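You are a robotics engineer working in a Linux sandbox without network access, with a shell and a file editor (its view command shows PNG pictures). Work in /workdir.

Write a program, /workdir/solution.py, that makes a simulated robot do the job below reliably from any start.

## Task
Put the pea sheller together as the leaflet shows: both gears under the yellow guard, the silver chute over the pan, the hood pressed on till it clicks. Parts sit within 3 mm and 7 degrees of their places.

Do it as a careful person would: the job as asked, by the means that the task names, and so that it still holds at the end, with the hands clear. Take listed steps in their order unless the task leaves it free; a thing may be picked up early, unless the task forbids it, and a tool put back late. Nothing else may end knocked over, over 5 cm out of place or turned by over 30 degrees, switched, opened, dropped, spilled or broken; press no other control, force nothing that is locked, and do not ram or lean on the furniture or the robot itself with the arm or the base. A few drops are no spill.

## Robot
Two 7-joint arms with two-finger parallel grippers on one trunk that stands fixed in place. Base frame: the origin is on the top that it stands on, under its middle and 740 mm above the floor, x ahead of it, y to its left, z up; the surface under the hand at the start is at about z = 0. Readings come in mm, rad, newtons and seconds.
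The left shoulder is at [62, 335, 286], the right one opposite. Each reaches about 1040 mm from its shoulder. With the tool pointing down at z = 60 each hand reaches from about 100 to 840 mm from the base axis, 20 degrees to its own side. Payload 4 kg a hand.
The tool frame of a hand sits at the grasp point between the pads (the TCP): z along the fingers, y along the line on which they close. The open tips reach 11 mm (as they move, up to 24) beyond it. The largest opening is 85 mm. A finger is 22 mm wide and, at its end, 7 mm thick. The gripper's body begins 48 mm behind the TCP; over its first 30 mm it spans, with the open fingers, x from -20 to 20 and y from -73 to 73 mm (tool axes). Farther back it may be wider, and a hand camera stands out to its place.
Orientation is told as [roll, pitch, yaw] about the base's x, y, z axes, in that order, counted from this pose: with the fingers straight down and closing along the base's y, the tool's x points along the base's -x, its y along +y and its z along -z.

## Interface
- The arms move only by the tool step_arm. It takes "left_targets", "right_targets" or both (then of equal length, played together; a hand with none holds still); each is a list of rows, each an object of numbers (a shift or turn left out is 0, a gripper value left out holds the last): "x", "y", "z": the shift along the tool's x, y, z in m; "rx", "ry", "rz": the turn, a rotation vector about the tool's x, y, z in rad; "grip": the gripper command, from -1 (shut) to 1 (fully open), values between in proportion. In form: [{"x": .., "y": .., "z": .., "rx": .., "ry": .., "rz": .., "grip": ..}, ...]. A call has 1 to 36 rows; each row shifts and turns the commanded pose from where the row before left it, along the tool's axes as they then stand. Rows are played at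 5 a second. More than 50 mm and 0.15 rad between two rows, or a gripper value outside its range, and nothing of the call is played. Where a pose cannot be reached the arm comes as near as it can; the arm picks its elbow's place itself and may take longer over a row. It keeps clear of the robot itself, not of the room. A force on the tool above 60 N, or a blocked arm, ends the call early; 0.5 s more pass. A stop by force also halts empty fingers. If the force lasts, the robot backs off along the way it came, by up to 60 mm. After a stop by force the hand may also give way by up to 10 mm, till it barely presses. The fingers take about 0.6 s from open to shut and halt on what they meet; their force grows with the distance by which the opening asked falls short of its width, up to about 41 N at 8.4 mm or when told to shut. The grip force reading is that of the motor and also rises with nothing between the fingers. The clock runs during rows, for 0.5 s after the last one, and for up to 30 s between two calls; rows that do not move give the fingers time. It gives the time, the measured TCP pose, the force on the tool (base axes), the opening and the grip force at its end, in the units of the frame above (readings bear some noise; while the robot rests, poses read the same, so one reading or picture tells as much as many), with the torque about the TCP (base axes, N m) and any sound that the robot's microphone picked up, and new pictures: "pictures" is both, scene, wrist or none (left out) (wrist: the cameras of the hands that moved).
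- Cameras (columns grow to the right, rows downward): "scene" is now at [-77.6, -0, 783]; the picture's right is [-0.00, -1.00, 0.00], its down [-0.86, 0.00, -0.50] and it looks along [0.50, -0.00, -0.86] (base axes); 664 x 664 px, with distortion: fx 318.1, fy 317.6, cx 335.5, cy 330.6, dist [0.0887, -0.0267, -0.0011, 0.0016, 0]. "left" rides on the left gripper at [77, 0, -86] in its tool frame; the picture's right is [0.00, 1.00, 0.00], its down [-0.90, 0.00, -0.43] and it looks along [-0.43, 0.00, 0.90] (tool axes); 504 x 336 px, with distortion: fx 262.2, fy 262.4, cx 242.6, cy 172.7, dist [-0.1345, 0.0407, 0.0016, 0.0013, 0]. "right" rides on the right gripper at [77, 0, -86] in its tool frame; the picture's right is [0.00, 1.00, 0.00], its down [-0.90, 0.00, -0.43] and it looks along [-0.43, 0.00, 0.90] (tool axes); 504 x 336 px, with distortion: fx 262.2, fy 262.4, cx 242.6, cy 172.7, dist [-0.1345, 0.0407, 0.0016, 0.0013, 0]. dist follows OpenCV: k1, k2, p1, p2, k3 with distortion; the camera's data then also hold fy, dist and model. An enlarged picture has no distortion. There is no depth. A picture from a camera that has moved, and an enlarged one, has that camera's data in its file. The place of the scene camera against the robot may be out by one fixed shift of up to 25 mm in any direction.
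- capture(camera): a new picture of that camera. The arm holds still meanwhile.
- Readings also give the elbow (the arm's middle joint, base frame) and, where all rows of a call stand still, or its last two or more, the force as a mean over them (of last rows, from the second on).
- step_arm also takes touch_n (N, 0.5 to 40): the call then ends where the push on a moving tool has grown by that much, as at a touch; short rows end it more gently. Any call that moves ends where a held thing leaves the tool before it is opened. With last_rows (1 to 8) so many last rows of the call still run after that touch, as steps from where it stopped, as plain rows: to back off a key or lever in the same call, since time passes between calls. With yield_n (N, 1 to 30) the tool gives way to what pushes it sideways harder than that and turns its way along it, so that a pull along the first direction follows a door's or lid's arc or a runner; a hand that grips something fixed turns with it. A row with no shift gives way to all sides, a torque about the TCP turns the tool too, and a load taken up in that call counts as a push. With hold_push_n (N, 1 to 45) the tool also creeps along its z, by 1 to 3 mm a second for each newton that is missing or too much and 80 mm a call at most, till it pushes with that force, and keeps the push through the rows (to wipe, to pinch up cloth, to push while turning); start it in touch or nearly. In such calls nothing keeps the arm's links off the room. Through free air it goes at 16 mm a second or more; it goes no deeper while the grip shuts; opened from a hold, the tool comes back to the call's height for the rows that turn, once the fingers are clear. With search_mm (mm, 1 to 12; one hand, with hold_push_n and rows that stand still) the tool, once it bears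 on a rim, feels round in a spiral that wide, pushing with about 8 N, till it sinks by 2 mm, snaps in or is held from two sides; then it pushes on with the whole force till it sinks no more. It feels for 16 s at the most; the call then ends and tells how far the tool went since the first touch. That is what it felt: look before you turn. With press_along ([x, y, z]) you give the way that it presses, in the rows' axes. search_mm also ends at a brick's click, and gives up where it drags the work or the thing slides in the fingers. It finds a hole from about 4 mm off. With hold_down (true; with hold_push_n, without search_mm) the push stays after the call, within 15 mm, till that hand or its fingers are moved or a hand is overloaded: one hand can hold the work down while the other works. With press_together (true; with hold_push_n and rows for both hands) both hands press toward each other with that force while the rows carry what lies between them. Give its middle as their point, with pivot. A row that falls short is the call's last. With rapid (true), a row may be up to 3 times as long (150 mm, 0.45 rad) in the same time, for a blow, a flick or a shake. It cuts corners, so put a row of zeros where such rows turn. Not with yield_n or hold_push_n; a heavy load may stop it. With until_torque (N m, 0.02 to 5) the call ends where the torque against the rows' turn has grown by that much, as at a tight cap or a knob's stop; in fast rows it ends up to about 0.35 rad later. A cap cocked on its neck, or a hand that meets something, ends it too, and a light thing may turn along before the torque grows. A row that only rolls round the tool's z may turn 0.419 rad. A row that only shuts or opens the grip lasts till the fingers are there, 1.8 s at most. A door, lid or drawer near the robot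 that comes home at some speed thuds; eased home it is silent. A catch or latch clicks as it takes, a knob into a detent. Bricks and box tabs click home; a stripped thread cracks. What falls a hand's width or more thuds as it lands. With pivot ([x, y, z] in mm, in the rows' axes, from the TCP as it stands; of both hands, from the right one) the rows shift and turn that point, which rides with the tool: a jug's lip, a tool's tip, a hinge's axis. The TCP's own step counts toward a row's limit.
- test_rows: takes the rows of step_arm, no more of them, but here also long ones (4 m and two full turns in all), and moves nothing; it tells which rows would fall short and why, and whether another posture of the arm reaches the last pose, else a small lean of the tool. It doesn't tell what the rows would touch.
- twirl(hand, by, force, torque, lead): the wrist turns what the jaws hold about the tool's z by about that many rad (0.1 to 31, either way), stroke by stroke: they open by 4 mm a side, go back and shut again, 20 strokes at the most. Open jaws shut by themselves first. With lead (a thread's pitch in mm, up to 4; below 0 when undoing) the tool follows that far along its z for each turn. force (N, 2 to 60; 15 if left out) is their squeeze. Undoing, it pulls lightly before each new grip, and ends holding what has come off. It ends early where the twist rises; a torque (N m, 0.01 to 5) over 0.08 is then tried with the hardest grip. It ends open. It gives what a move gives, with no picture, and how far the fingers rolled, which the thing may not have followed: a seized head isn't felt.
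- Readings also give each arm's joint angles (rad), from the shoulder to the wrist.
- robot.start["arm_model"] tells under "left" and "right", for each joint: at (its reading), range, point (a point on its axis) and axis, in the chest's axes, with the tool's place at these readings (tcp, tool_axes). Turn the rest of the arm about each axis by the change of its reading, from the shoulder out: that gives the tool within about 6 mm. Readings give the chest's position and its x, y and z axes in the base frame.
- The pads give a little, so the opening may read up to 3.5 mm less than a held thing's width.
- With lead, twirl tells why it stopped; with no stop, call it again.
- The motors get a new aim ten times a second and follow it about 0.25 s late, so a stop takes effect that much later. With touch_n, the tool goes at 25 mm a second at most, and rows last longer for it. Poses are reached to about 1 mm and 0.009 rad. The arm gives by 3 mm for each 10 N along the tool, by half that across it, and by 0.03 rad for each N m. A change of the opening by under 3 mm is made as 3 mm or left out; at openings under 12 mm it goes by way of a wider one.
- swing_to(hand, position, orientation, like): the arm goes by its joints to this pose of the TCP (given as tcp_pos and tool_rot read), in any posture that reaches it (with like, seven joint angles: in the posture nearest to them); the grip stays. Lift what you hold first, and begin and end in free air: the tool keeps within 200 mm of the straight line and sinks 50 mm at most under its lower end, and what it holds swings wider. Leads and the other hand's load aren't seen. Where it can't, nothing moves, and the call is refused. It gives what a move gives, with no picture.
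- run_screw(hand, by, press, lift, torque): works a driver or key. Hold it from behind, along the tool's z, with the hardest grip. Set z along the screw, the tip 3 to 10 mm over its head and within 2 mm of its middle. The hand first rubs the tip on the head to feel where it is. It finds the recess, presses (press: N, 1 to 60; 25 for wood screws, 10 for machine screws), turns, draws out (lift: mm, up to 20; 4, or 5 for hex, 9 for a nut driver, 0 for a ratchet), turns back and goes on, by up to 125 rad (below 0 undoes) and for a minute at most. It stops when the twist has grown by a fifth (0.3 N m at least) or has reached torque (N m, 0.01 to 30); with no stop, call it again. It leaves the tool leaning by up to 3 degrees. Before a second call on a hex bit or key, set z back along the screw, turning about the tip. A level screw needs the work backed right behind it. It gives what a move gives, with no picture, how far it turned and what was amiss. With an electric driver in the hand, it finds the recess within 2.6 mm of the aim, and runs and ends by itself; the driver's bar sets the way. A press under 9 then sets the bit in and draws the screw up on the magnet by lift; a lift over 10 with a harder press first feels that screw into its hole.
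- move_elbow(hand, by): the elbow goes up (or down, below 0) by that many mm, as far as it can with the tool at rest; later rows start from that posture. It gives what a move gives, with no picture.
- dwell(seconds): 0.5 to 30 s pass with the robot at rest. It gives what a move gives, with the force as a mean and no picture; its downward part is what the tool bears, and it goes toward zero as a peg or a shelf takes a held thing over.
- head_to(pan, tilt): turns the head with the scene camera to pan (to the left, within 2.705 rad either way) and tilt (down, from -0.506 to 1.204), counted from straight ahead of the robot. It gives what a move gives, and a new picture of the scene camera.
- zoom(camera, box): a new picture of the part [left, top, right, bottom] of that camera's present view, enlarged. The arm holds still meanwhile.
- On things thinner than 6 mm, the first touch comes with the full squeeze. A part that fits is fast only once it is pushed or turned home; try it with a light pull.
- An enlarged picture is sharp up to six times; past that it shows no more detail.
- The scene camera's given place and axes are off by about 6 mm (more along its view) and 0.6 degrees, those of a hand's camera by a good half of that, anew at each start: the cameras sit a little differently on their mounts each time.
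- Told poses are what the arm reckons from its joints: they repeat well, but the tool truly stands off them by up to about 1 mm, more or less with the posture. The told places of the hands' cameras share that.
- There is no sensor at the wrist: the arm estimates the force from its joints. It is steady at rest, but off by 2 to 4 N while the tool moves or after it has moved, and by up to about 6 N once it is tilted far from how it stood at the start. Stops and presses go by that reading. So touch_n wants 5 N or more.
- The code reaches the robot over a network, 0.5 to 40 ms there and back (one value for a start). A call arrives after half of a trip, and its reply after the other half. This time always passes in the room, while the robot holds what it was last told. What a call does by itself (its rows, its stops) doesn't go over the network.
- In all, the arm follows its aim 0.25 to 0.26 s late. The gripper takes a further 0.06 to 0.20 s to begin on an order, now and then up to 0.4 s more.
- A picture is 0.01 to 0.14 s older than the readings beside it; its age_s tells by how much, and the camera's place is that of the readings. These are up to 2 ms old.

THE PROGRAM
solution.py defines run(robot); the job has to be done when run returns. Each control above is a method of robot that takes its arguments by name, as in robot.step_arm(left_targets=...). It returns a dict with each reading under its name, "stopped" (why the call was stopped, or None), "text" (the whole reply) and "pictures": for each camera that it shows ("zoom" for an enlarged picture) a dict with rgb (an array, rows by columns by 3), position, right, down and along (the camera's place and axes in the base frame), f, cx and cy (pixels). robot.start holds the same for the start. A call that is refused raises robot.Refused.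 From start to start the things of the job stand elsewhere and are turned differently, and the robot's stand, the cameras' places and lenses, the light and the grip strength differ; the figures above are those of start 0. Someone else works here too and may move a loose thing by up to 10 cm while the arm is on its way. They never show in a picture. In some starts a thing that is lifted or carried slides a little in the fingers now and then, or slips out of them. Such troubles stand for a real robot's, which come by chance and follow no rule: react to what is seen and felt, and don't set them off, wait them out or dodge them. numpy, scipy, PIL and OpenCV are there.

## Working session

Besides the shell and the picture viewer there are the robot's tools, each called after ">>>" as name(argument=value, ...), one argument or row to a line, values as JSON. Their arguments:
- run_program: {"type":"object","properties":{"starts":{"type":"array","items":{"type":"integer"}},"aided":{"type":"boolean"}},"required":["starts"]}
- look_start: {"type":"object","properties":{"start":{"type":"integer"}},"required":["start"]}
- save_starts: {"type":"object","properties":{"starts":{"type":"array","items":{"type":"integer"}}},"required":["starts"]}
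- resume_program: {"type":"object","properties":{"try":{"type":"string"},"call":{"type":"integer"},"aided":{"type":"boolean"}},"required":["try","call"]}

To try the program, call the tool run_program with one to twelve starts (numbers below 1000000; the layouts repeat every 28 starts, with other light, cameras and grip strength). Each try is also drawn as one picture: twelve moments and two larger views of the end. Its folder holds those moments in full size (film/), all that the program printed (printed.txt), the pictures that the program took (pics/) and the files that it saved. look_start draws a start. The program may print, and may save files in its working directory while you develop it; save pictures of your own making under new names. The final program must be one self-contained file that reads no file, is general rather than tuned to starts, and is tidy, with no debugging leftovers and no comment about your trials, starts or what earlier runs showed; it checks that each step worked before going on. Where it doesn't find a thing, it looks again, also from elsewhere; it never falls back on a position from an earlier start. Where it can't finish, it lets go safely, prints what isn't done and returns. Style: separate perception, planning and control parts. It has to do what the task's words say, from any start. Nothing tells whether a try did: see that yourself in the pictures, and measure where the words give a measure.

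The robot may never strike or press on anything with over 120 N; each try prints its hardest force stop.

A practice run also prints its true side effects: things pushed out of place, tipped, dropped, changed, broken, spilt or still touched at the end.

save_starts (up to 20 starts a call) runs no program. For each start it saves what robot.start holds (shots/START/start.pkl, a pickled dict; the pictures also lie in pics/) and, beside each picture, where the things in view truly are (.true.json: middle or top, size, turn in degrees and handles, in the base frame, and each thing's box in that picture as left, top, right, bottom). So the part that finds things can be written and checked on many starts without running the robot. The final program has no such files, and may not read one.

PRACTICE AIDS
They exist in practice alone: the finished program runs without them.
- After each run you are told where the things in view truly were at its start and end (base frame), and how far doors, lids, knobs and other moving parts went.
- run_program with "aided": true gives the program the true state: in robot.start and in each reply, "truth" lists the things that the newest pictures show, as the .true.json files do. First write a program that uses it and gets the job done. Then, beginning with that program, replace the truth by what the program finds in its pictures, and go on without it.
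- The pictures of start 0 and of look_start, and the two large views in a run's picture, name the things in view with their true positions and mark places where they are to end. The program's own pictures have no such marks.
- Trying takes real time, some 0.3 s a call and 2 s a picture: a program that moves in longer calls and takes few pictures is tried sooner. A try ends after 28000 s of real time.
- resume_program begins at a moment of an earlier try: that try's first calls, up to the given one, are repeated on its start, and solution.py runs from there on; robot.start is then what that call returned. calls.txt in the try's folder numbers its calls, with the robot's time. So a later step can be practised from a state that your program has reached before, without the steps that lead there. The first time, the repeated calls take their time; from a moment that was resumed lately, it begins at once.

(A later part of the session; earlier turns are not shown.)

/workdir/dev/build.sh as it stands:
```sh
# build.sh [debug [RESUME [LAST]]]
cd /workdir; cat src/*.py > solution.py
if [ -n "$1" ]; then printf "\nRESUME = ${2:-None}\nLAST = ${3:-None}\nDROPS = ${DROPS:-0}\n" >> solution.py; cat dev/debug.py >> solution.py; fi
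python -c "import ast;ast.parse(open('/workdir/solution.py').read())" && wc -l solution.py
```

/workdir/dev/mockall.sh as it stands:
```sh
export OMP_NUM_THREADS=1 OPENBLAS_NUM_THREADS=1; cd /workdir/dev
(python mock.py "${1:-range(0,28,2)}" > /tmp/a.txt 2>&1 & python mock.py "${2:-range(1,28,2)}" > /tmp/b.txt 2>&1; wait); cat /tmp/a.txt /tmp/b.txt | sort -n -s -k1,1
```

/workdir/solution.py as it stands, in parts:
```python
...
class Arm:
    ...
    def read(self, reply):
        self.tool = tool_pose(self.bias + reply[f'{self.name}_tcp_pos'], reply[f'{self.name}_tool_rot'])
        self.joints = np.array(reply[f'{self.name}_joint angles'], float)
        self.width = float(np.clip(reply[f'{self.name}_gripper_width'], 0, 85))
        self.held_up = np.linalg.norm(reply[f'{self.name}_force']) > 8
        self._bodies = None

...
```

```bash
cd /workdir; python dev/sum.py 034; grep -n "POUR" -B8 -A22 runs/034_start1/log.txt | cut -c1-210; sh dev/build.sh debug "('033_start0',2)" 2
```

```text
1: [pressure block is not where it was seen.]@195 [haul pressu 4 0.82 0.70 at [ 5. -46. 32.]]@226 [home pea 0.83/0.58 0.9 0.01]@226 inspect@226 face@226 pea:r33 [POUR (array([ 315., -215., 192.]), array([ 0.49, -0.86, 0.15]@246 <thud> [haul pressu 4 0.48 0.66 at [-62. -1. 136.]]@284 [home pea 0.83/0.84 0.1 0.01]@284 pre:l22*p1 pre:r0 DONE cpu 107 sim634.9
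31- 470.2 #237    swing [ 0.11  0.1   0.02  1.1  -0.01  1.65  1.57]
32- 474.4 #239    travel right True to [ 389.75 -154.07  130.45] off [-0.16 -0.62 -0.55] 0.1 w 79.7
33- 474.4 #240    locate astray 0.99 shown 1.00 moved 0.4
34- 474.4 #241 pick right pea pan final=True pinch 0 lean 33 skew 0.0 open 79
35- 475.6 #242    travel right True to [ 389.52 -145.58  117.82] off [-0.13 -0.5  -0.02] 0.0 w 79.7
36- 479.3 #243    feel True off [-0.21 -0.25 -0.52] F [1.1 0.2 0. ]
37- 482.0 #245    travel right True to [ 389.49 -104.98   80.2 ] off [-0.2 -0.2 -0.1] 0.1 w 56.7
38- 482.0 #245    pick width 56.7/57 q [-0.04  0.61 -0.28  2.22 -1.1   0.46  2.43]
39: 482.0 #246    pouring PRINT POUR (array([ 315., -215.,  192.]), array([ 0.49, -0.86,  0.15]))
40- 490.5 #247    EXTRA {'heard': 'thud'}
41- 490.5 #247    travel right True to [ 315.   -215.    192.16] off [ 0.39  0.62 -0.36] 0.2 w 56.7
42- 494.3 #249    travel right True to [ 315. -215.  115.] off [0.19 0.42 0.4 ] 0.2 w 56.7
43- 499.5 #251    travel right True to [ 389.64 -105.08   77.15] off [ 0.35 -0.4  -0.95] 0.2 w 56.7
44- 499.5 #252    locate_held pea pan 0.94 shown 0.55 at [389.28 -98.65  56.76] err [-0.72  0.35  0.76] yaw -0.1 tilt 0.7/0 slid [ 0.01 -0.82 -0.48] [ 0.34 -0.25  0.29]
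45- 499.5 #252    refine frame 0.66 [0.16 0.62 0.65] [-0.01 -0.04 -0.02]
46- 501.9 #253    travel right True to [ 390.19 -104.98   66.71] off [ 0.28 -0.72  0.19] 0.2 w 56.7
47- 503.2 #254    feel True off [0.28 0.28 1.79] F [-0.3  0.2  6.1]
48- 503.2 #254 release 
49- 506.0 #256    travel right True to [ 390.46 -104.7   115.3 ] off [-0.1  0.1 -0.5] 0.0 w 65.1
50- 506.0 #257    locate_seated pea pan 0.95 shown 1.00 at [389.83 -98.1   35.11] err [-0.17 -0.1   0.11] yaw -0.0 tilt 0.5/0 off [ 0.21 -0.1  -0.01]
51- 506.0 #257 hunt 
52- 510.1 #259    travel right True to [409.15 -89.4  522.06] off [-0.09  0.29  0.14] 0.3 w 65.1
53- 510.1 #259 swing right [ 0.65  0.1   0.06  1.1  -0.01  1.65  1.57]
54- 512.5 #260    swing [ 0.14  0.1   0.05  1.09 -0.01  1.66  1.58]
55- 516.5 #262    travel left True to [336.1  -11.63 288.82] off [-0.51 -0.1  -0.52] 0.3 w 41.3
56- 519.5 #268    travel left True to [392.06 -27.45 296.83] off [0.53 0.52 0.07] 0.2 w 41.3
57- 522.4 #274    travel left True to [400.55 -64.8  293.49] off [-0.06 -0.44 -0.99] 0.2 w 41.3
58- 525.0 #280    travel left True to [425.8  -35.81 293.49] off [ 0.4  -0.02 -0.49] 0.2 w 41.3
59- 525.0 #284 PRINT haul pressu 4 0.48 shown 0.66 at [-62.  -1. 136.] err [-16.92  -0.8   -1.01] yaw -3.0 tilt 132.4/0
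60- 525.0 #284 PRINT home pea  0.83/0.84 0.1 0.01
61- 525.0 #284 survey 
3122 solution.py
```

>>> resume_program(
  try="033_start0",
  call=163,
  aided=true,
)

```text
start 0: the program ran to its end; ended at 545 s after 153 calls; force stops 0; side effects: none; picture: runs/035_start0/film.png
truly, at the start (base frame, mm): pea pan middle [522.0, -221.0, 17.0], turned 130.0 degrees; bronze bearing middle [198.0, 190.0, 7.0], turned -35.0 degrees; bronze bearing middle [215.0, -317.0, 7.0], turned 159.0 degrees; nylon bearing middle [217.0, -200.0, 13.0], turned 136.0 degrees; nylon bearing middle [443.0, 103.0, 13.0], turned -175.0 degrees; pressure block middle [282.0, 46.0, 10.0], turned -125.0 degrees; pressure block middle [401.0, -182.0, 10.0], turned 64.0 degrees; crank roller middle [782.0, -136.0, 11.0], turned -2.0 degrees; plain roller middle [730.0, 36.0, 16.0], turned 77.0 degrees; feed chute middle [309.0, 134.0, 23.0], turned 171.0 degrees; hull chute middle [278.0, -45.0, 18.0], turned 4.0 degrees; gear guard middle [129.0, -202.0, 38.0], turned -29.0 degrees; roller hood middle [921.0, 75.0, 16.0], turned 137.0 degrees
truly, at the end (base frame, mm): pea pan middle [489.0, -99.0, 35.0], turned -180.0 degrees; bronze bearing middle [444.0, -30.0, 93.0], turned 0.0 degrees; bronze bearing middle [536.0, -30.0, 93.0], turned -180.0 degrees; nylon bearing middle [217.0, -200.0, 13.0], turned 136.0 degrees; nylon bearing middle [443.0, 103.0, 13.0], turned -175.0 degrees; pressure block middle [282.0, 46.0, 10.0], turned -125.0 degrees; pressure block middle [401.0, -182.0, 10.0], turned 64.0 degrees; crank roller middle [782.0, -136.0, 11.0], turned -2.0 degrees; plain roller middle [730.0, 36.0, 16.0], turned 77.0 degrees; feed chute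 middle [309.0, 134.0, 23.0], turned 171.0 degrees; hull chute middle [278.0, -45.0, 18.0], turned 4.0 degrees; gear guard middle [129.0, -202.0, 38.0], turned -29.0 degrees; roller hood middle [921.0, 75.0, 16.0], turned 137.0 degrees
```

```bash
cd /workdir; python dev/sum.py 035; grep -n "discover missing {} " runs/03[45]*/log.txt | cut -c1-200; sh dev/mockall.sh 2>&1 | cut -c1-230 | tail -30
```

```text
0: [bronze bearing is not where it was seen.]@83 [haul bronze 4 0.78 0.79 at [ -4. -58. 30.]]@114 [home pea 0.83/0.59 1.3 0.02]@114 inspect@114 face@114 pea:r33 [POUR (array([ 315., -145., 192.]), array([ 0. , -0.99, 0.15]]@128 <thud> probe@137 [haul bronze 4 0.41 0.60 at [-48. -0. 94.] ]@167 [home pea 0.84/0.89 0.8 0.01]@167 bro:l33* bro:r44* bro:r0 DONE cpu 103 sim544.8
runs/034_start1/log.txt:71: 561.2 #291    discover missing {} pressure block [ 279. -194.    9.] err [ 0.46 -0.6  -0.56] yaw -63.7 tilt 90.0/90;
runs/035_start0/log.txt:67: 445.2 #174    discover missing {} bronze bearing [ 268. -180.    7.] ;
0 sim 472 cpu 34 calls 191 tests 66 sw 12 pea p:r0 bronz:r0 bronz:l0 crank:r12 nylon:l0 nylon:l0 plain:r29*33/0 plain:l0 press:l0 press:r11 hull :r0 feed :l0 gear :l0 hood:l44*44/0 hood:l0 |
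1 sim 422 cpu 18 calls 167 tests 58 sw 10 pea p:l0 bronz:r0 bronz:r0 crank:r5 nylon:r0 nylon:r0 plain:r11 press:l0 press:l0 hull :r0 feed :l0 gear :r0 hood:r33p1 |
2 sim 430 cpu 8 calls 167 tests 59 sw 11 pea p:l0 bronz:r0 bronz:r0 crank:r12 nylon:r0 nylon:l0 plain:r0 press:l0 press:l0 hull :l0 feed :r0 gear :r0 hood:l33 |
3 sim 468 cpu 16 calls 189 tests 66 sw 12 pea p:r0 bronz:r0 bronz:l0 crank:r22*22/0 crank:r12 nylon:l0 nylon:l0 plain:l33*33/0 plain:l0 press:l0 press:r0 hull :r0 feed :l0 gear :r0 hood:l33p2 |
4 sim 428 cpu 15 calls 186 tests 64 sw 10 pea p:r0 bronz:r0 bronz:r0*0/0p1 bronz:r0 crank:r22*22/0 crank:r5 nylon:r0 nylon:l0 plain:r0 press:l0 press:r0 hull :l0 feed :l0 gear :l0 hood:l33 |
5 sim 456 cpu 33 calls 189 tests 67 sw 13 pea p:r0 bronz:r0 bronz:l0 crank:r22*22/0 crank:r5 nylon:l0 nylon:l0 plain:l11 press:r0 press:l0 hull :r0 feed :r0 gear :l0 hood:r44*44/0 hood:r0 |
6 sim 441 cpu 18 calls 178 tests 62 sw 11 pea p:r0 bronz:r0 bronz:l11 crank:r12 nylon:l0 nylon:l0 plain:r0*0/0p1 plain:r0 press:r0 press:r0 hull :r0 feed :l0 gear :l0 hood:r0 |
7 sim 395 cpu 10 calls 164 tests 57 sw 9 pea p:r0 bronz:r0 bronz:r0 crank:l12 nylon:r0 nylon:r0 plain:r3 press:l0 press:l0 hull :l0 feed :r0 gear :r0 hood:r0 |
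8 sim 469 cpu 14 calls 181 tests 63 sw 12 pea p:r0 bronz:r0 bronz:l0 crank:r22*22/0 crank:r5 nylon:l0 nylon:l0 plain:l11 press:r0 press:r0 hull :r0 feed :l0 gear :r11 hood:l33s0.4 |
9 sim 455 cpu 15 calls 182 tests 66 sw 15 pea p:r22 bronz:l0 bronz:r0 crank:r12 nylon:l0 nylon:r0 plain:l11 press:r0 press:r0 hull :l0 feed :l0 gear :r0 hood:l44*44/0s0.2 hood:r0 |
10 sim 478 cpu 21 calls 191 tests 67 sw 13 pea p:r0 bronz:l0 bronz:r0 crank:r5 nylon:r0 nylon:l11*11/0p1 nylon:r0 plain:l0 press:l0 press:l0 hull :r0 feed :r0 gear :l0 hood:r55*55/0p1 hood:r0 |
11 sim 423 cpu 13 calls 169 tests 61 sw 13 pea p:l0 bronz:r0 bronz:l0 crank:r12 nylon:l0 nylon:l0 plain:l0 press:r0 press:l0 hull :r0 feed :r0 gear :l0 hood:l33s0.2 |
12 sim 466 cpu 37 calls 189 tests 66 sw 12 pea p:r0 bronz:r0 bronz:l0 crank:r12s0.2 nylon:r0 nylon:l0 plain:r44*44/0p1 plain:r0 press:l0 press:l0 hull :r0 feed :l0 gear :l11*11/0 gear :l0 hood:l0 |
13 sim 398 cpu 9 calls 165 tests 58 sw 10 pea p:r0 bronz:l0 bronz:r0 crank:r12 nylon:r0 nylon:l0 plain:l11 press:l0 press:l11 hull :l0 feed :l0 gear :r0 hood:l33 |
14 sim 414 cpu 9 calls 166 tests 58 sw 10 pea p:r0 bronz:r0 bronz:l0 crank:r12 nylon:r0 nylon:l0 plain:l11 press:l0 press:l0 hull :l0 feed :r0 gear :l0 hood:l33p1 |
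15 sim 453 cpu 16 calls 187 tests 65 sw 11 pea p:r0 bronz:r0 bronz:r0 crank:r22*22/0 crank:r5 nylon:l0 nylon:r0 plain:l22*22/0 plain:l0 press:r0 press:l0 hull :r0 feed :r0 gear :r0 hood:r33p2 |
16 sim 471 cpu 15 calls 199 tests 67 sw 10 pea p:r0 bronz:r0 bronz:r11 crank:r22*22/0 crank:r5 nylon:r0 nylon:r0*0/0p1 nylon:r0 plain:l44*44/0 plain:r0 press:r0 press:l0 hull :l0 feed :l0 gear :r0 hood:l0 |
17 sim 422 cpu 13 calls 175 tests 60 sw 9 pea p:l33p2 bronz:l0 bronz:r0 crank:r33*33/0 crank:r5 nylon:r0 nylon:l0 plain:r0 press:r0 press:r0 hull :r0 feed :l0 gear :l0 hood:l0 |
18 sim 445 cpu 11 calls 178 tests 65 sw 14 pea p:r0 bronz:l0 bronz:l0 crank:r12 nylon:l0 nylon:l11 plain:r44*44/0 plain:r0 press:l0 press:r0 hull :r0 feed :l0 gear :r0 hood:l22s0.2 |
19 sim 485 cpu 15 calls 201 tests 69 sw 12 pea p:r0 bronz:r0 bronz:l0 crank:r22*22/0 crank:r5 nylon:r0 nylon:l0 plain:r33*33/0 plain:r0 press:r0 press:l22*22/0p1 press:r0 hull :r0 feed :r0 gear :l0 hood:l0 |
20 sim 439 cpu 15 calls 178 tests 63 sw 12 pea p:l0 bronz:l0 bronz:r0 crank:l44*44/0s0.2 crank:r5 nylon:r0 nylon:l0 plain:l0 press:r0 press:r11 hull :r0 feed :r0 gear :l0 hood:r0 |
21 sim 436 cpu 15 calls 176 tests 62 sw 11 pea p:l11 bronz:r0 bronz:r0 crank:r12 nylon:r0 nylon:r0 plain:l0 press:l0 press:l11 hull :r0 feed :l0 gear :r0 hood:l44*44/0s0.4 hood:l0 |
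22 sim 399 cpu 7 calls 166 tests 58 sw 10 pea p:r0 bronz:l0 bronz:r0 crank:r12 nylon:l0 nylon:r0 plain:r0 press:l0 press:l0 hull :l0 feed :l0 gear :l0 hood:l33s0.2 |
23 sim 445 cpu 17 calls 179 tests 61 sw 10 pea p:r0 bronz:r0 bronz:l0 crank:r22*22/0 crank:r5 nylon:l0 nylon:l0 plain:l0 press:r0 press:l0 hull :l0 feed :l0 gear :l11 hood:l33 |
24 sim 458 cpu 9 calls 188 tests 66 sw 12 pea p:r33p2 bronz:r0 bronz:l0 crank:r22*22/0 crank:r5 nylon:l0 nylon:l0 plain:l44*44/0s0.4 plain:r0 press:l0 press:l0 hull :r0 feed :l0 gear :l0 hood:l0 |
25 sim 417 cpu 8 calls 167 tests 60 sw 12 pea p:r0 bronz:l0 bronz:l0 crank:r12 nylon:r0 nylon:r0 plain:r0 press:r0 press:l0 hull :r0 feed :l0 gear :r0 hood:l33 |
26 sim 468 cpu 12 calls 189 tests 65 sw 11 pea p:r0 bronz:r0 bronz:r0 crank:r22*22/0 crank:r5 nylon:l0 nylon:l0 plain:r44*44/0 plain:l0 press:r0 press:l0 hull :l0 feed :r0 gear :r0 hood:r0 |
27 sim 429 cpu 9 calls 178 tests 62 sw 11 pea p:l0 bronz:r0 bronz:l0 crank:r22*22/0 crank:r12 nylon:r0 nylon:r0 plain:r0 press:r0 press:l0 hull :r0 feed :r0 gear :l11 hood:l22 |
```

```bash
cd /workdir; rm -rf /tmp/src_036; cp -r src /tmp/src_036; sh dev/build.sh debug; df -h /workdir | tail -1; du -sh runs
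```

```text
3122 solution.py
/dev/vda        252G   31G   51G  39% /
29G	runs
```

>>> run_program(
  starts=[260,261,262,263,264,265,266,267,268,269,270,271],
)

```text
start 260: the program ran to its end; ended at 550 s after 320 calls; force stops 0; side effects: none; picture: runs/036_start260/film.png
truly, at the start (base frame, mm): pea pan middle [760.0, -273.0, 17.0], turned 33.0 degrees; bronze bearing middle [318.0, -99.0, 7.0], turned -75.0 degrees; bronze bearing middle [290.0, -258.0, 7.0], turned -5.0 degrees; nylon bearing middle [333.0, 148.0, 13.0], turned 36.0 degrees; nylon bearing middle [485.0, 158.0, 13.0], turned -100.0 degrees; pressure block middle [254.0, -128.0, 10.0], turned 6.0 degrees; pressure block middle [364.0, -210.0, 10.0], turned -91.0 degrees; crank roller middle [854.0, -118.0, 11.0], turned -1.0 degrees; plain roller middle [730.0, 66.0, 13.0], turned 160.0 degrees; feed chute middle [99.0, -182.0, 23.0], turned 11.0 degrees; hull chute middle [164.0, 192.0, 18.0], turned 52.0 degrees; gear guard middle [485.0, -181.0, 38.0], turned 156.0 degrees; roller hood middle [915.0, 97.0, 16.0], turned 13.0 degrees
truly, at the end (base frame, mm): pea pan middle [491.0, -99.0, 35.0], turned -180.0 degrees; bronze bearing middle [444.0, -29.0, 93.0], turned 0.0 degrees; bronze bearing middle [536.0, -30.0, 93.0], turned 0.0 degrees; nylon bearing middle [444.0, -30.0, 113.0], turned 0.0 degrees; nylon bearing middle [536.0, -30.0, 113.0], turned -180.0 degrees; pressure block middle [444.0, -29.0, 137.0], turned 0.0 degrees; pressure block middle [536.0, -30.0, 137.0], turned -180.0 degrees; crank roller middle [507.0, -30.0, 74.0], turned 0.0 degrees; plain roller middle [481.0, -30.0, 126.0], turned 0.0 degrees; feed chute middle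 [490.0, -85.0, 107.0], turned 0.0 degrees; hull chute middle [490.0, 25.0, 102.0], turned 0.0 degrees; gear guard middle [418.0, -30.0, 110.0], turned 0.0 degrees; roller hood middle [490.0, -30.0, 154.0], turned 0.0 degrees

start 261: the program ran to its end; ended at 717 s after 438 calls; force stops 0; side effects: none; picture: runs/036_start261/film.png
truly, at the start (base frame, mm): pea pan middle [741.0, 96.0, 17.0], turned -28.0 degrees; bronze bearing middle [453.0, 159.0, 7.0], turned 157.0 degrees; bronze bearing middle [285.0, -84.0, 7.0], turned -90.0 degrees; nylon bearing middle [307.0, 183.0, 13.0], turned 15.0 degrees; nylon bearing middle [341.0, 32.0, 13.0], turned 7.0 degrees; pressure block middle [141.0, 132.0, 10.0], turned 62.0 degrees; pressure block middle [324.0, -19.0, 10.0], turned -131.0 degrees; crank roller middle [772.0, -252.0, 11.0], turned -27.0 degrees; plain roller middle [642.0, -25.0, 13.0], turned -95.0 degrees; feed chute middle [200.0, -112.0, 23.0], turned 105.0 degrees; hull chute middle [179.0, 33.0, 18.0], turned -98.0 degrees; gear guard middle [379.0, -177.0, 38.0], turned -59.0 degrees; roller hood middle [893.0, -41.0, 16.0], turned -55.0 degrees
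truly, at the end (base frame, mm): pea pan middle [491.0, -98.0, 35.0], turned 0.0 degrees; bronze bearing middle [444.0, -30.0, 93.0], turned 180.0 degrees; bronze bearing middle [536.0, -30.0, 93.0], turned 0.0 degrees; nylon bearing middle [536.0, -30.0, 113.0], turned 0.0 degrees; nylon bearing middle [444.0, -30.0, 113.0], turned 0.0 degrees; pressure block middle [444.0, -30.0, 137.0], turned 180.0 degrees; crank roller middle [508.0, -30.0, 74.0], turned 0.0 degrees; plain roller middle [482.0, -30.0, 126.0], turned 0.0 degrees; feed chute middle [490.0, -85.0, 107.0], turned 0.0 degrees; hull chute middle [490.0, 25.0, 102.0], turned 0.0 degrees; gear guard middle [419.0, -30.0, 110.0], turned 0.0 degrees; roller hood middle [490.0, -30.0, 154.0], turned 0.0 degrees

start 262: the program ran to its end; ended at 598 s after 360 calls; force stops 0; side effects: none; picture: runs/036_start262/film.png
truly, at the start (base frame, mm): pea pan middle [551.0, -242.0, 17.0], turned -46.0 degrees; bronze bearing middle [325.0, 68.0, 7.0], turned 128.0 degrees; bronze bearing middle [126.0, 84.0, 7.0], turned -106.0 degrees; nylon bearing middle [198.0, 100.0, 13.0], turned 22.0 degrees; nylon bearing middle [30.0, -228.0, 13.0], turned -113.0 degrees; pressure block middle [293.0, 4.0, 10.0], turned 111.0 degrees; pressure block middle [123.0, -175.0, 10.0], turned -1.0 degrees; crank roller middle [755.0, -193.0, 11.0], turned -9.0 degrees; plain roller middle [634.0, 67.0, 13.0], turned 149.0 degrees; feed chute middle [369.0, -235.0, 23.0], turned -91.0 degrees; hull chute middle [182.0, -44.0, 18.0], turned 2.0 degrees; gear guard middle [490.0, 128.0, 38.0], turned -57.0 degrees; roller hood middle [998.0, -75.0, 16.0], turned -70.0 degrees; leaflet middle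 [694.0, 292.0, 133.0], turned -1.0 degrees; roller rest middle [740.0, -10.0, 14.0], turned 0.0 degrees
truly, at the end (base frame, mm): pea pan middle [490.0, -98.0, 35.0], turned 0.0 degrees; bronze bearing middle [444.0, -30.0, 93.0], turned 180.0 degrees; bronze bearing middle [536.0, -30.0, 93.0], turned -180.0 degrees; nylon bearing middle [536.0, -30.0, 113.0], turned 180.0 degrees; pressure block middle [444.0, -30.0, 137.0], turned -180.0 degrees; crank roller middle [507.0, -30.0, 74.0], turned 0.0 degrees; plain roller middle [482.0, -30.0, 126.0], turned 0.0 degrees; feed chute middle [491.0, -85.0, 107.0], turned 0.0 degrees; hull chute middle [491.0, 25.0, 102.0], turned 0.0 degrees; gear guard middle [419.0, -30.0, 110.0], turned 0.0 degrees; roller hood middle [490.0, -30.0, 154.0], turned -180.0 degrees

start 263: the program ran to its end; ended at 567 s after 340 calls; force stops 0; side effects: none; picture: runs/036_start263/film.png
truly, at the start (base frame, mm): pea pan middle [678.0, 105.0, 17.0], turned -105.0 degrees; bronze bearing middle [513.0, -319.0, 7.0], turned 21.0 degrees; bronze bearing middle [328.0, 59.0, 7.0], turned -35.0 degrees; nylon bearing middle [195.0, -130.0, 13.0], turned 71.0 degrees; nylon bearing middle [137.0, -74.0, 13.0], turned -171.0 degrees; pressure block middle [492.0, -263.0, 10.0], turned 162.0 degrees; pressure block middle [270.0, -173.0, 10.0], turned 12.0 degrees; crank roller middle [744.0, -122.0, 11.0], turned -16.0 degrees; plain roller middle [450.0, 92.0, 13.0], turned -150.0 degrees; feed chute middle [257.0, -23.0, 23.0], turned 84.0 degrees; hull chute middle [121.0, 87.0, 18.0], turned 34.0 degrees; gear guard middle [264.0, 114.0, 38.0], turned 24.0 degrees; roller hood middle [888.0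, 49.0, 16.0], turned 142.0 degrees
truly, at the end (base frame, mm): pea pan middle [490.0, -99.0, 35.0], turned -180.0 degrees; bronze bearing middle [444.0, -30.0, 93.0], turned 0.0 degrees; bronze bearing middle [536.0, -30.0, 93.0], turned 0.0 degrees; nylon bearing middle [536.0, -30.0, 113.0], turned 0.0 degrees; pressure block middle [444.0, -30.0, 137.0], turned 180.0 degrees; pressure block middle [536.0, -30.0, 137.0], turned 0.0 degrees; crank roller middle [508.0, -30.0, 74.0], turned 0.0 degrees; plain roller middle [482.0, -30.0, 126.0], turned 0.0 degrees; feed chute middle [491.0, -85.0, 107.0], turned 0.0 degrees; hull chute middle [490.0, 25.0, 102.0], turned 0.0 degrees; gear guard middle [419.0, -30.0, 110.0], turned 0.0 degrees; roller hood middle [490.0, -30.0, 154.0], turned 180.0 degrees

start 264: the program ran to its end; ended at 648 s after 365 calls; force stops 0; side effects: none; picture: runs/036_start264/film.png
truly, at the start (base frame, mm): pea pan middle [584.0, -292.0, 17.0], turned 24.0 degrees; bronze bearing middle [569.0, -207.0, 7.0], turned -171.0 degrees; bronze bearing middle [406.0, 167.0, 7.0], turned -62.0 degrees; nylon bearing middle [310.0, 170.0, 13.0], turned 88.0 degrees; nylon bearing middle [185.0, 45.0, 13.0], turned -87.0 degrees; pressure block middle [200.0, -224.0, 10.0], turned 102.0 degrees; pressure block middle [534.0, 145.0, 10.0], turned -12.0 degrees; crank roller middle [836.0, -207.0, 11.0], turned 20.0 degrees; plain roller middle [958.0, 14.0, 13.0], turned 108.0 degrees; feed chute middle [56.0, -142.0, 23.0], turned 42.0 degrees; hull chute middle [394.0, -244.0, 18.0], turned 143.0 degrees; gear guard middle [523.0, 83.0, 38.0], turned 5.0 degrees; roller hood middle [710.0, 129.0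, 16.0], turned -28.0 degrees
truly, at the end (base frame, mm): pea pan middle [490.0, -97.0, 35.0], turned 0.0 degrees; bronze bearing middle [444.0, -30.0, 93.0], turned -180.0 degrees; bronze bearing middle [536.0, -30.0, 93.0], turned 0.0 degrees; nylon bearing middle [536.0, -30.0, 113.0], turned 0.0 degrees; nylon bearing middle [444.0, -30.0, 113.0], turned 0.0 degrees; pressure block middle [536.0, -30.0, 137.0], turned -180.0 degrees; pressure block middle [444.0, -30.0, 137.0], turned 0.0 degrees; crank roller middle [506.0, -30.0, 74.0], turned 0.0 degrees; plain roller middle [481.0, -30.0, 126.0], turned 0.0 degrees; feed chute middle [490.0, -85.0, 107.0], turned 0.0 degrees; hull chute middle [491.0, 25.0, 102.0], turned 0.0 degrees; gear guard middle [419.0, -30.0, 110.0], turned 0.0 degrees; roller hood middle [490.0, -30.0, 154.0], turned 0.0 degrees

start 265: the program ran to its end; ended at 507 s after 310 calls; force stops 0; side effects: none; picture: runs/036_start265/film.png
truly, at the start (base frame, mm): pea pan middle [488.0, -283.0, 17.0], turned -7.0 degrees; bronze bearing middle [48.0, -98.0, 7.0], turned -29.0 degrees; bronze bearing middle [536.0, -192.0, 7.0], turned -155.0 degrees; nylon bearing middle [284.0, -197.0, 13.0], turned 60.0 degrees; nylon bearing middle [157.0, 112.0, 13.0], turned 63.0 degrees; pressure block middle [191.0, 50.0, 10.0], turned 41.0 degrees; pressure block middle [396.0, 76.0, 10.0], turned -70.0 degrees; crank roller middle [779.0, -225.0, 11.0], turned 24.0 degrees; plain roller middle [720.0, 89.0, 13.0], turned -153.0 degrees; feed chute middle [182.0, -276.0, 23.0], turned -1.0 degrees; hull chute middle [444.0, 155.0, 18.0], turned -12.0 degrees; gear guard middle [373.0, -240.0, 38.0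], turned -34.0 degrees; roller hood middle [863.0, 22.0, 16.0], turned 139.0 degrees; roller rest middle [690.0, -10.0, 14.0], turned 0.0 degrees
truly, at the end (base frame, mm): pea pan middle [441.0, -98.0, 35.0], turned 0.0 degrees; bronze bearing middle [486.0, -30.0, 93.0], turned -180.0 degrees; nylon bearing middle [486.0, -30.0, 113.0], turned 0.0 degrees; pressure block middle [486.0, -30.0, 137.0], turned 0.0 degrees; crank roller middle [458.0, -30.0, 74.0], turned 0.0 degrees; plain roller middle [432.0, -30.0, 126.0], turned 0.0 degrees; feed chute middle [440.0, -85.0, 107.0], turned 0.0 degrees; hull chute middle [440.0, 25.0, 102.0], turned 0.0 degrees; gear guard middle [368.0, -30.0, 110.0], turned 0.0 degrees; roller hood middle [440.0, -30.0, 154.0], turned -180.0 degrees

start 266: the program ran to its end; ended at 674 s after 397 calls; force stops 0; side effects: none; picture: runs/036_start266/film.png
truly, at the start (base frame, mm): pea pan middle [495.0, -285.0, 17.0], turned -179.0 degrees; bronze bearing middle [370.0, -236.0, 7.0], turned 89.0 degrees; bronze bearing middle [524.0, 98.0, 7.0], turned -129.0 degrees; nylon bearing middle [392.0, 120.0, 13.0], turned -59.0 degrees; nylon bearing middle [435.0, -206.0, 13.0], turned -46.0 degrees; pressure block middle [116.0, 10.0, 10.0], turned 83.0 degrees; pressure block middle [348.0, 73.0, 10.0], turned 81.0 degrees; crank roller middle [818.0, -189.0, 11.0], turned 34.0 degrees; plain roller middle [756.0, 130.0, 13.0], turned -8.0 degrees; feed chute middle [273.0, -20.0, 23.0], turned -175.0 degrees; hull chute middle [251.0, -189.0, 18.0], turned 113.0 degrees; gear guard middle [298.0, 129.0, 38.0], turned -68.0 degrees; roller hood middle [868.0, 27.0, 16.0], turned 88.0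 degrees; leaflet middle [732.0, 263.0, 133.0], turned 0.0 degrees
truly, at the end (base frame, mm): pea pan middle [491.0, -98.0, 35.0], turned -180.0 degrees; bronze bearing middle [444.0, -30.0, 93.0], turned 0.0 degrees; bronze bearing middle [536.0, -30.0, 93.0], turned 180.0 degrees; nylon bearing middle [536.0, -30.0, 113.0], turned 0.0 degrees; nylon bearing middle [444.0, -30.0, 113.0], turned 0.0 degrees; pressure block middle [536.0, -30.0, 137.0], turned -1.0 degrees; crank roller middle [507.0, -30.0, 74.0], turned 0.0 degrees; plain roller middle [482.0, -30.0, 126.0], turned 0.0 degrees; feed chute middle [490.0, -85.0, 107.0], turned 0.0 degrees; hull chute middle [489.0, 25.0, 102.0], turned 0.0 degrees; gear guard middle [419.0, -30.0, 110.0], turned 0.0 degrees; roller hood middle [490.0, -30.0, 154.0], turned 0.0 degrees

start 267: the program ran to its end; ended at 558 s after 341 calls; force stops 0; side effects: none; picture: runs/036_start267/film.png
truly, at the start (base frame, mm): pea pan middle [689.0, -196.0, 17.0], turned -180.0 degrees; bronze bearing middle [311.0, -68.0, 7.0], turned 27.0 degrees; bronze bearing middle [288.0, -145.0, 7.0], turned -154.0 degrees; nylon bearing middle [599.0, -195.0, 13.0], turned -38.0 degrees; nylon bearing middle [411.0, 192.0, 13.0], turned 145.0 degrees; pressure block middle [477.0, 95.0, 10.0], turned 96.0 degrees; pressure block middle [261.0, -27.0, 10.0], turned -119.0 degrees; crank roller middle [856.0, -134.0, 11.0], turned -13.0 degrees; plain roller middle [777.0, 30.0, 13.0], turned -177.0 degrees; feed chute middle [270.0, 259.0, 23.0], turned 155.0 degrees; hull chute middle [184.0, 122.0, 18.0], turned -69.0 degrees; gear guard middle [392.0, -247.0, 38.0], turned -175.0 degrees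; roller hood middle [930.0, -24.0, 16.0], turned 5.0 degrees
truly, at the end (base frame, mm): pea pan middle [490.0, -98.0, 35.0], turned 180.0 degrees; bronze bearing middle [444.0, -30.0, 93.0], turned 0.0 degrees; bronze bearing middle [536.0, -30.0, 93.0], turned -180.0 degrees; nylon bearing middle [536.0, -30.0, 113.0], turned 0.0 degrees; nylon bearing middle [444.0, -30.0, 113.0], turned 180.0 degrees; pressure block middle [536.0, -30.0, 137.0], turned 180.0 degrees; pressure block middle [444.0, -30.0, 137.0], turned -180.0 degrees; crank roller middle [506.0, -30.0, 74.0], turned 0.0 degrees; plain roller middle [481.0, -29.0, 126.0], turned 0.0 degrees; feed chute middle [490.0, -85.0, 107.0], turned 0.0 degrees; hull chute middle [491.0, 25.0, 102.0], turned 0.0 degrees; gear guard middle [419.0, -30.0, 110.0], turned 0.0 degrees; roller hood middle [490.0, -30.0, 154.0], turned 0.0 degrees

start 268: the program ran to its end; ended at 681 s after 408 calls; force stops 0; side effects: none; picture: runs/036_start268/film.png
truly, at the start (base frame, mm): pea pan middle [674.0, -106.0, 17.0], turned 4.0 degrees; bronze bearing middle [260.0, -67.0, 7.0], turned 83.0 degrees; bronze bearing middle [454.0, -250.0, 7.0], turned 176.0 degrees; nylon bearing middle [365.0, 86.0, 13.0], turned -94.0 degrees; nylon bearing middle [116.0, 1.0, 13.0], turned 178.0 degrees; pressure block middle [588.0, 127.0, 10.0], turned 133.0 degrees; pressure block middle [174.0, 144.0, 10.0], turned -100.0 degrees; crank roller middle [866.0, -182.0, 11.0], turned -10.0 degrees; plain roller middle [899.0, 8.0, 13.0], turned -48.0 degrees; feed chute middle [106.0, -150.0, 23.0], turned 43.0 degrees; hull chute middle [279.0, -244.0, 18.0], turned 172.0 degrees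; gear guard middle [255.0, 9.0, 38.0], turned 170.0 degrees; roller hood middle [686.0, 95.0, 16.0], turned -166.0 degrees
truly, at the end (base frame, mm): pea pan middle [491.0, -97.0, 35.0], turned 0.0 degrees; bronze bearing middle [536.0, -30.0, 93.0], turned 0.0 degrees; bronze bearing middle [444.0, -29.0, 93.0], turned 180.0 degrees; nylon bearing middle [444.0, -30.0, 113.0], turned 180.0 degrees; pressure block middle [536.0, -30.0, 137.0], turned -180.0 degrees; crank roller middle [507.0, -30.0, 74.0], turned 0.0 degrees; plain roller middle [482.0, -29.0, 126.0], turned 0.0 degrees; feed chute middle [491.0, -85.0, 107.0], turned 0.0 degrees; hull chute middle [490.0, 25.0, 102.0], turned 0.0 degrees; gear guard middle [419.0, -30.0, 110.0], turned 0.0 degrees; roller hood middle [490.0, -30.0, 154.0], turned -180.0 degrees

start 269: the program ran to its end; ended at 618 s after 371 calls; force stops 0; side effects: none; picture: runs/036_start269/film.png
truly, at the start (base frame, mm): pea pan middle [845.0, 114.0, 17.0], turned -168.0 degrees; bronze bearing middle [463.0, 123.0, 7.0], turned -66.0 degrees; bronze bearing middle [348.0, -336.0, 7.0], turned 148.0 degrees; nylon bearing middle [351.0, -228.0, 13.0], turned 95.0 degrees; nylon bearing middle [183.0, 45.0, 13.0], turned 118.0 degrees; pressure block middle [567.0, -242.0, 10.0], turned -84.0 degrees; pressure block middle [449.0, -245.0, 10.0], turned -43.0 degrees; crank roller middle [867.0, -151.0, 11.0], turned -27.0 degrees; plain roller middle [691.0, -171.0, 13.0], turned 76.0 degrees; feed chute middle [56.0, -137.0, 23.0], turned 37.0 degrees; hull chute middle [221.0, -44.0, 18.0], turned 5.0 degrees; gear guard middle [398.0, 122.0, 38.0], turned -167.0 degrees; roller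 hood middle [691.0, 97.0, 16.0], turned 46.0 degrees
truly, at the end (base frame, mm): pea pan middle [491.0, -98.0, 35.0], turned -180.0 degrees; bronze bearing middle [444.0, -29.0, 93.0], turned 0.0 degrees; bronze bearing middle [536.0, -30.0, 93.0], turned -180.0 degrees; nylon bearing middle [444.0, -30.0, 113.0], turned -180.0 degrees; nylon bearing middle [536.0, -30.0, 113.0], turned 180.0 degrees; pressure block middle [536.0, -30.0, 137.0], turned -1.0 degrees; pressure block middle [444.0, -30.0, 137.0], turned 0.0 degrees; crank roller middle [506.0, -30.0, 74.0], turned 0.0 degrees; plain roller middle [481.0, -30.0, 126.0], turned 0.0 degrees; feed chute middle [490.0, -85.0, 107.0], turned 0.0 degrees; hull chute middle [490.0, 25.0, 102.0], turned 0.0 degrees; gear guard middle [418.0, -29.0, 110.0], turned 0.0 degrees; roller hood middle [490.0, -30.0, 154.0], turned 0.0 degrees

start 270: the program ran to its end; ended at 551 s after 334 calls; force stops 0; side effects: none; picture: runs/036_start270/film.png
truly, at the start (base frame, mm): pea pan middle [511.0, 106.0, 17.0], turned 60.0 degrees; bronze bearing middle [263.0, 34.0, 7.0], turned -41.0 degrees; bronze bearing middle [390.0, 240.0, 7.0], turned 140.0 degrees; nylon bearing middle [421.0, 133.0, 13.0], turned -145.0 degrees; nylon bearing middle [349.0, -55.0, 13.0], turned -157.0 degrees; pressure block middle [153.0, 83.0, 10.0], turned 140.0 degrees; pressure block middle [372.0, 83.0, 10.0], turned -159.0 degrees; crank roller middle [751.0, -152.0, 11.0], turned -34.0 degrees; plain roller middle [919.0, -24.0, 13.0], turned -158.0 degrees; feed chute middle [230.0, -312.0, 23.0], turned 73.0 degrees; hull chute middle [189.0, -55.0, 18.0], turned -11.0 degrees; gear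 guard middle [239.0, 150.0, 38.0], turned 120.0 degrees; roller hood middle [778.0, 90.0, 16.0], turned -90.0 degrees
truly, at the end (base frame, mm): pea pan middle [490.0, -97.0, 35.0], turned 0.0 degrees; bronze bearing middle [536.0, -30.0, 93.0], turned 0.0 degrees; bronze bearing middle [444.0, -30.0, 93.0], turned 180.0 degrees; nylon bearing middle [444.0, -30.0, 113.0], turned -180.0 degrees; nylon bearing middle [536.0, -30.0, 113.0], turned -180.0 degrees; pressure block middle [444.0, -29.0, 137.0], turned 180.0 degrees; crank roller middle [506.0, -30.0, 74.0], turned 0.0 degrees; plain roller middle [482.0, -30.0, 126.0], turned 0.0 degrees; feed chute middle [491.0, -85.0, 107.0], turned 0.0 degrees; hull chute middle [490.0, 25.0, 102.0], turned 0.0 degrees; gear guard middle [419.0, -30.0, 110.0], turned 0.0 degrees; roller hood middle [490.0, -30.0, 154.0], turned 0.0 degrees

start 271: the program ran to its end; ended at 560 s after 346 calls; force stops 0; side effects: none; picture: runs/036_start271/film.png
truly, at the start (base frame, mm): pea pan middle [639.0, -235.0, 17.0], turned -88.0 degrees; bronze bearing middle [271.0, -180.0, 7.0], turned 177.0 degrees; bronze bearing middle [325.0, -192.0, 7.0], turned 23.0 degrees; nylon bearing middle [301.0, 44.0, 13.0], turned 83.0 degrees; nylon bearing middle [154.0, -203.0, 13.0], turned 0.0 degrees; pressure block middle [130.0, -289.0, 10.0], turned 39.0 degrees; pressure block middle [483.0, 109.0, 10.0], turned -109.0 degrees; crank roller middle [851.0, -145.0, 11.0], turned 9.0 degrees; plain roller middle [824.0, 37.0, 13.0], turned -162.0 degrees; feed chute middle [99.0, 80.0, 23.0], turned 83.0 degrees; hull chute middle [275.0, -41.0, 18.0], turned -87.0 degrees; gear guard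 middle [175.0, 37.0, 38.0], turned 167.0 degrees; roller hood middle [656.0, 99.0, 16.0], turned 2.0 degrees
truly, at the end (base frame, mm): pea pan middle [491.0, -99.0, 35.0], turned 0.0 degrees; bronze bearing middle [536.0, -30.0, 93.0], turned -180.0 degrees; bronze bearing middle [444.0, -30.0, 93.0], turned 0.0 degrees; nylon bearing middle [444.0, -30.0, 113.0], turned 0.0 degrees; pressure block middle [444.0, -30.0, 137.0], turned 180.0 degrees; crank roller middle [507.0, -30.0, 74.0], turned 0.0 degrees; plain roller middle [482.0, -31.0, 126.0], turned 0.0 degrees; feed chute middle [491.0, -85.0, 107.0], turned 0.0 degrees; hull chute middle [491.0, 25.0, 102.0], turned 0.0 degrees; gear guard middle [419.0, -30.0, 110.0], turned 0.0 degrees; roller hood middle [490.0, -30.0, 154.0], turned 0.0 degrees
```

```bash
cd /workdir; python dev/sum.py 036 short | cut -c1-700; DROPS="(0.7,2,130,[0,1,3,4,6,7,9,10,11,12])" sh dev/build.sh debug
```

```text
260: cra:r22* hoo:l33s0.4 DONE cpu 84 sim549.6
261: probe@229 [feed chute slipped]@243 [haul feed c 4 0.72 0.87 at [-67. -78. 46.] ]@267 [home pea 0.80/0.74 0.9 0.01]@267 [feed chute is not seen in fingers.]@286 probe@317 [haul gear g 4 0.83 0.57 at [-111. -152. 23.] ]@347 [home pea 0.72/0.41 0.5 0.03]@347 gea:l33* hoo:l44*s0.2 probe@423 DONE cpu 166 sim717.3
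262: nyl:l11*p1 hoo:r55*p1 [hood slipped]@308 hoo:r55*p1 DONE cpu 104 sim598.4
263: probe@236x2 face@241 [hull chute is caught above its seat.]@244 DONE cpu 82 sim567.4
264: cra:r22* pla:r55*p1 [fingers did not close on feed chute.]@281 gea:l22* DONE cpu 144 sim648.3
265: [fingers did not close on crank roller.]@111 DONE cpu 93 sim506.5
266: lookx2 probe@235 [gear guard slipped]@271 [haul gear g 4 0.42 0.67 at [83. 11. 90.] ]@302 [home pea 0.51/0.20 1.3 0.02]@302 gea:l22*p1 hoo:l33p1 [hood slipped]@355 hoo:l33p1 DONE cpu 177 sim673.9
267: cra:r22* pla:l44* hoo:r44* DONE cpu 92 sim557.5
268: look bro:r22* [bronze bearing slipped]@114 [haul bronze 3 0.43 0.63 at [-46. 1. 98.] ]@132 [home pea 0.93/0.58 1.7 0.02]@132 way_out@132 way_back@133 cra:r22* nyl:l11*p1 pla:l44* probe@394 DONE cpu 176 sim680.6
269: pea:l33p2 [bronze bearing slipped]@92 [haul bronze 4 0.41 0.73 at [-45. 0. 114.] ]@123 [home pea 0.79/0.63 0.5 0.02]@123 bro:l33*p1 way_out@148 cra:r33* DONE cpu 142 sim617.6
270: [fingers did not close on crank roller.]@111 pla:r44* hoo:l22s0.4 DONE cpu 96 sim550.7
271: cra:r22* pla:r33* pre:l22*p1 way_out@245 DONE cpu 88 sim559.9
3122 solution.py
```

>>> run_program(
  starts=[2,4,6,8,10,11,12,14,15,16,17,18],
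  aided=true,
)

```text
start 2: the simulator could not run this start; take another

start 4: the simulator could not run this start; take another

start 6: the simulator could not run this start; take another

start 8: the simulator could not run this start; take another

start 10: the simulator could not run this start; take another

start 11: the simulator could not run this start; take another

start 12: the simulator could not run this start; take another

start 14: the simulator could not run this start; take another

start 15: the simulator could not run this start; take another

start 16: the simulator could not run this start; take another

start 17: the simulator could not run this start; take another

start 18: the simulator could not run this start; take another
```

```bash
cd /workdir; df -h /workdir /tmp | tail -2; ls runs | tail -5; ls runs/037* 2>/dev/null | head -20; free -m; ps aux --sort=-%mem | head -5 | cut -c1-150; python -c "import ast;ast.parse(open('solution.py').read())"; grep -n "^DROPS\|^RESUME\|^LAST" solution.py
```

```text
/dev/vda        252G   34G   48G  42% /
/dev/vda        252G   34G   48G  42% /
037_start18
037_start2
037_start4
037_start6
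037_start8
runs/037_start10:
calls.pkl
cases.pkl
log.txt
pics
printed.txt
solution.py
start.pkl
state0.pkl
state1.pkl
state2.pkl
state3.pkl
state4.pkl
state5.pkl
state6.pkl
state7.pkl
state8.pkl
state9.pkl

runs/037_start11:
               total        used        free      shared  buff/cache   available
Mem:            3984         389        3516          13         335        3595
Swap:              0           0           0
USER       PID %CPU %MEM    VSZ   RSS TTY      STAT START   TIME COMMAND
root         1  0.5  0.3  69636 15900 ?        S<Ll Dec28   8:42 /process_api --firecracker-init --addr 0.0.0.0:2024 --max-ws-buffer-size 32768 --bloc
agent    18325  0.0  0.1   7112  4232 ?        R    03:45   0:00 ps aux --sort=-%mem
agent      447  0.0  0.0   6200  3424 ?        Ss   Dec28   0:02 bash /dev/fd/3
2939:RESUME = None
2940:LAST = None
2941:DROPS = (0.7,2,130,[0,1,3,4,6,7,9,10,11,12])
```

```bash
cd /workdir; for d in runs/037*; do echo "$d $(stat -c %y $d/log.txt 2>/dev/null| cut -c12-19) $(stat -c %y $d/start.pkl 2>/dev/null| cut -c12-19) | $(tail -1 $d/log.txt 2>/dev/null | cut -c1-130) | $(tail -2 $d/printed.txt | cut -c1-100)"; done; python dev/sum.py 037 short | cut -c1-900
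```

```text
runs/037_start10 02:45:57 02:30:37 |  383.1 #239    swing [ 0.04  0.1  -0.07  1.09  0.01  1.65  1.57] | 
runs/037_start11 03:44:14 02:31:01 |  367.6 #227    way_out False [0.71 1.04 0.03 0.28 0.04 2.01 0.38] | 
runs/037_start12 02:45:40 02:31:27 |  362.0 #212    locate_afresh plain roller 0.84 shown 1.00 at [958.77  14.06  12.9 ] err [ 0.77  0.06 -0.1 ] yaw 0.3 tilt 0.0/37 mo | 
runs/037_start14 03:44:12 02:31:00 |  330.2 #216 survey  | 
runs/037_start15 02:45:53 02:31:30 |  336.6 #197    discover missing {} bronze bearing [460. 270.   7.] err [0.09 0.67 0.  ] yaw 0.4 tilt 0.0/0; | 
runs/037_start16 03:13:25 02:30:37 |  408.0 #237    feel True off [-0.56 -0.36 -0.  ] F [ 0.6 -1.7  1.3] | 
runs/037_start17 02:45:19 02:30:36 |  359.3 #217    discover missing {} hull chute [215. -44.  18.] err [-0.16 -0.91 -0.25] yaw 0.3 tilt 0.0/0; | 
runs/037_start18 03:44:00 02:31:29 |  339.9 #236 survey  | 
runs/037_start2 02:47:10 02:31:02 |  366.2 #212    travel left True to [385.59 -15.59 288.76] off [-0.15  0.28 -0.26] 0.3 w 59.3 | 
runs/037_start4 03:44:33 02:31:01 |  390.0 #259 survey  | 
runs/037_start6 03:43:39 02:30:37 |  366.8 #226 survey  | 
runs/037_start8 03:43:28 02:31:31 |  372.9 #236    refine frame 0.80 [ 0.1  -0.04  0.12] [-0.    0.01 -0.01] | 
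2: [PROVOKED plain [ 69. -46. 201.]]@166 [plain roller slipped]@167 [haul plain 4 0.72 0.69 at [ 66. -74. 44.]]@191 [home pea 0.88/0.54 1.3 0.01]@191 pla:l17*p1 [PROVOKED plain [ 79. -67. 118.]]@209 [plain roller slipped]@210
4: bro:r0*p1 cra:r22* [plain roller slipped]@196 [PROVOKED pressu [-47. 0. 206.]]@234 [pressure block slipped]@235 [haul pressu 4 0.77 0.69 at [-47. 2. 148.]]@259 [home pea 0.85/0.78 1.2 0.02]@259
6: pla:r11*p1 [PROVOKED pressu [-94. -64. 205.]]@200 [pressure block slipped]@201 [haul pressu 4 0.84 0.46 at [-99. -51. 28.]]@226 [home pea 0.86/0.55 0.6 0.00]@226
8: [pea pan slipped]@55 [bronze bearing slipped]@110 [PROVOKED bronze [ 46. -0. 188.]]@128 [bronze bearing slipped]@129 [haul bronze 4 0.85 0.55 at [46. -0. 93.]]@153 [home pea 0.88/0.85 0.8 0.01]@153 cra:r22* [PROVOKED crank [-26. -79. 203.]]@171 [crank roller slipped]@172 [haul crank 4 0.64 0.58 at [-133. -39. 22.]]@196 [home pea 0.70/0.59 0.7 0.01]@196
10: nyl:l0*p1
11: [fingers did not close on pea pan.]@54 probe@76 [PROVOKED pressu [-46. 0. 206.]]@208 [pressure block slipped]@209 [haul pressu 3 0.51 0.71 at [-62. 7. 148.]]@227 [home pea 0.82/0.39 0.6 0.01]@227 way_out@227
12: [pea pan slipped]@55 [fingers did not close on bronze bearing.]@89 cra:r22*
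14: [fingers did not close on nylon bearing.]@131 [PROVOKED nylon [-44. -63. 211.]]@148 [nylon bearing slipped]@149 [haul nylon 4 0.39 0.33 at [-12. -96. 21.] ]@173 [home pea 0.86/0.63 0.4 0.00]@173 [PROVOKED nylon [-59. 38. 211.]]@191 [nylon bearing slipped]@192 [haul nylon 4 0.40 0.50 at [ 28. -101. 20.] ]@216 [home pea 0.79/0.83 1.2 0.00]@216
15: [PROVOKED bronze [-46. -0. 199.]]@72 [bronze bearing slipped]@73 [haul bronze 4 0.73 0.81 at [-22. 19. 28.]]@97 [home pea 0.78/0.68 0.6 0.01]@97 inspect@104 face@104 [DRAG left lean 40 stroke [-0. 45. 0.] from [-22. 19. 27.]]@109 inspect@117 face@117 [haul bronze 4 0.74 0.87 at [ 3. -14. 31.]]@147 [home pea 0.65/0.33 0.9 0.04]@147 [bronze bearing is not where it was seen.]@147 bro:l35*p1 [PROVOKED bronze [-14. 60. 202.]]@165 [bronze bearing slipped]@166 [haul bronze 4 0.21 0.52 at [36. 20. 83.]]@190 [home pea 0.78/0.85 0.6 0.01]@190
16: bro:r22* cra:r22* [crank roller slipped]@120 [PROVOKED crank [ 73. -54. 203.]]@138 [crank roller slipped]@139 [haul crank 4 0.62 0.69 at [ 95. -170. 11.]]@163 [home pea 0.84/0.63 1.1 0.01]@163 [PROVOKED crank [ 56. -131. 208.]]@181 [crank roller slipped]@182 [haul crank 4 0.66 0.65 at [ 54. -216. 11.]]@206 [home pea 0.77/0.62 1.0 0.01]@206
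17: pea:l33p2 cra:r33* [fingers did not close on crank roller.]@108 cra:r22* [PROVOKED nylon [ -49. -101. 211.]]@185 [nylon bearing slipped]@186 [haul nylon 4 0.67 0.62 at [-166. -15. 10.]]@210 [home pea 0.71/0.57 0.4 0.02]@210
18: [fingers did not close on nylon bearing.]@131 [PROVOKED nylon [-46. 0. 200.]]@148 [nylon bearing slipped]@149 [haul nylon 4 0.84 0.70 at [-45. 3. 152.]]@173 [home pea 0.87/0.79 1.1 0.01]@173 [PROVOKED nylon [-103. -17. 212.]]@211 [nylon bearing slipped]@212 [haul nylon 4 0.36 0.44 at [-65. -13. 106.]]@236 [home pea 0.90/0.81 1.2 0.01]@236
```

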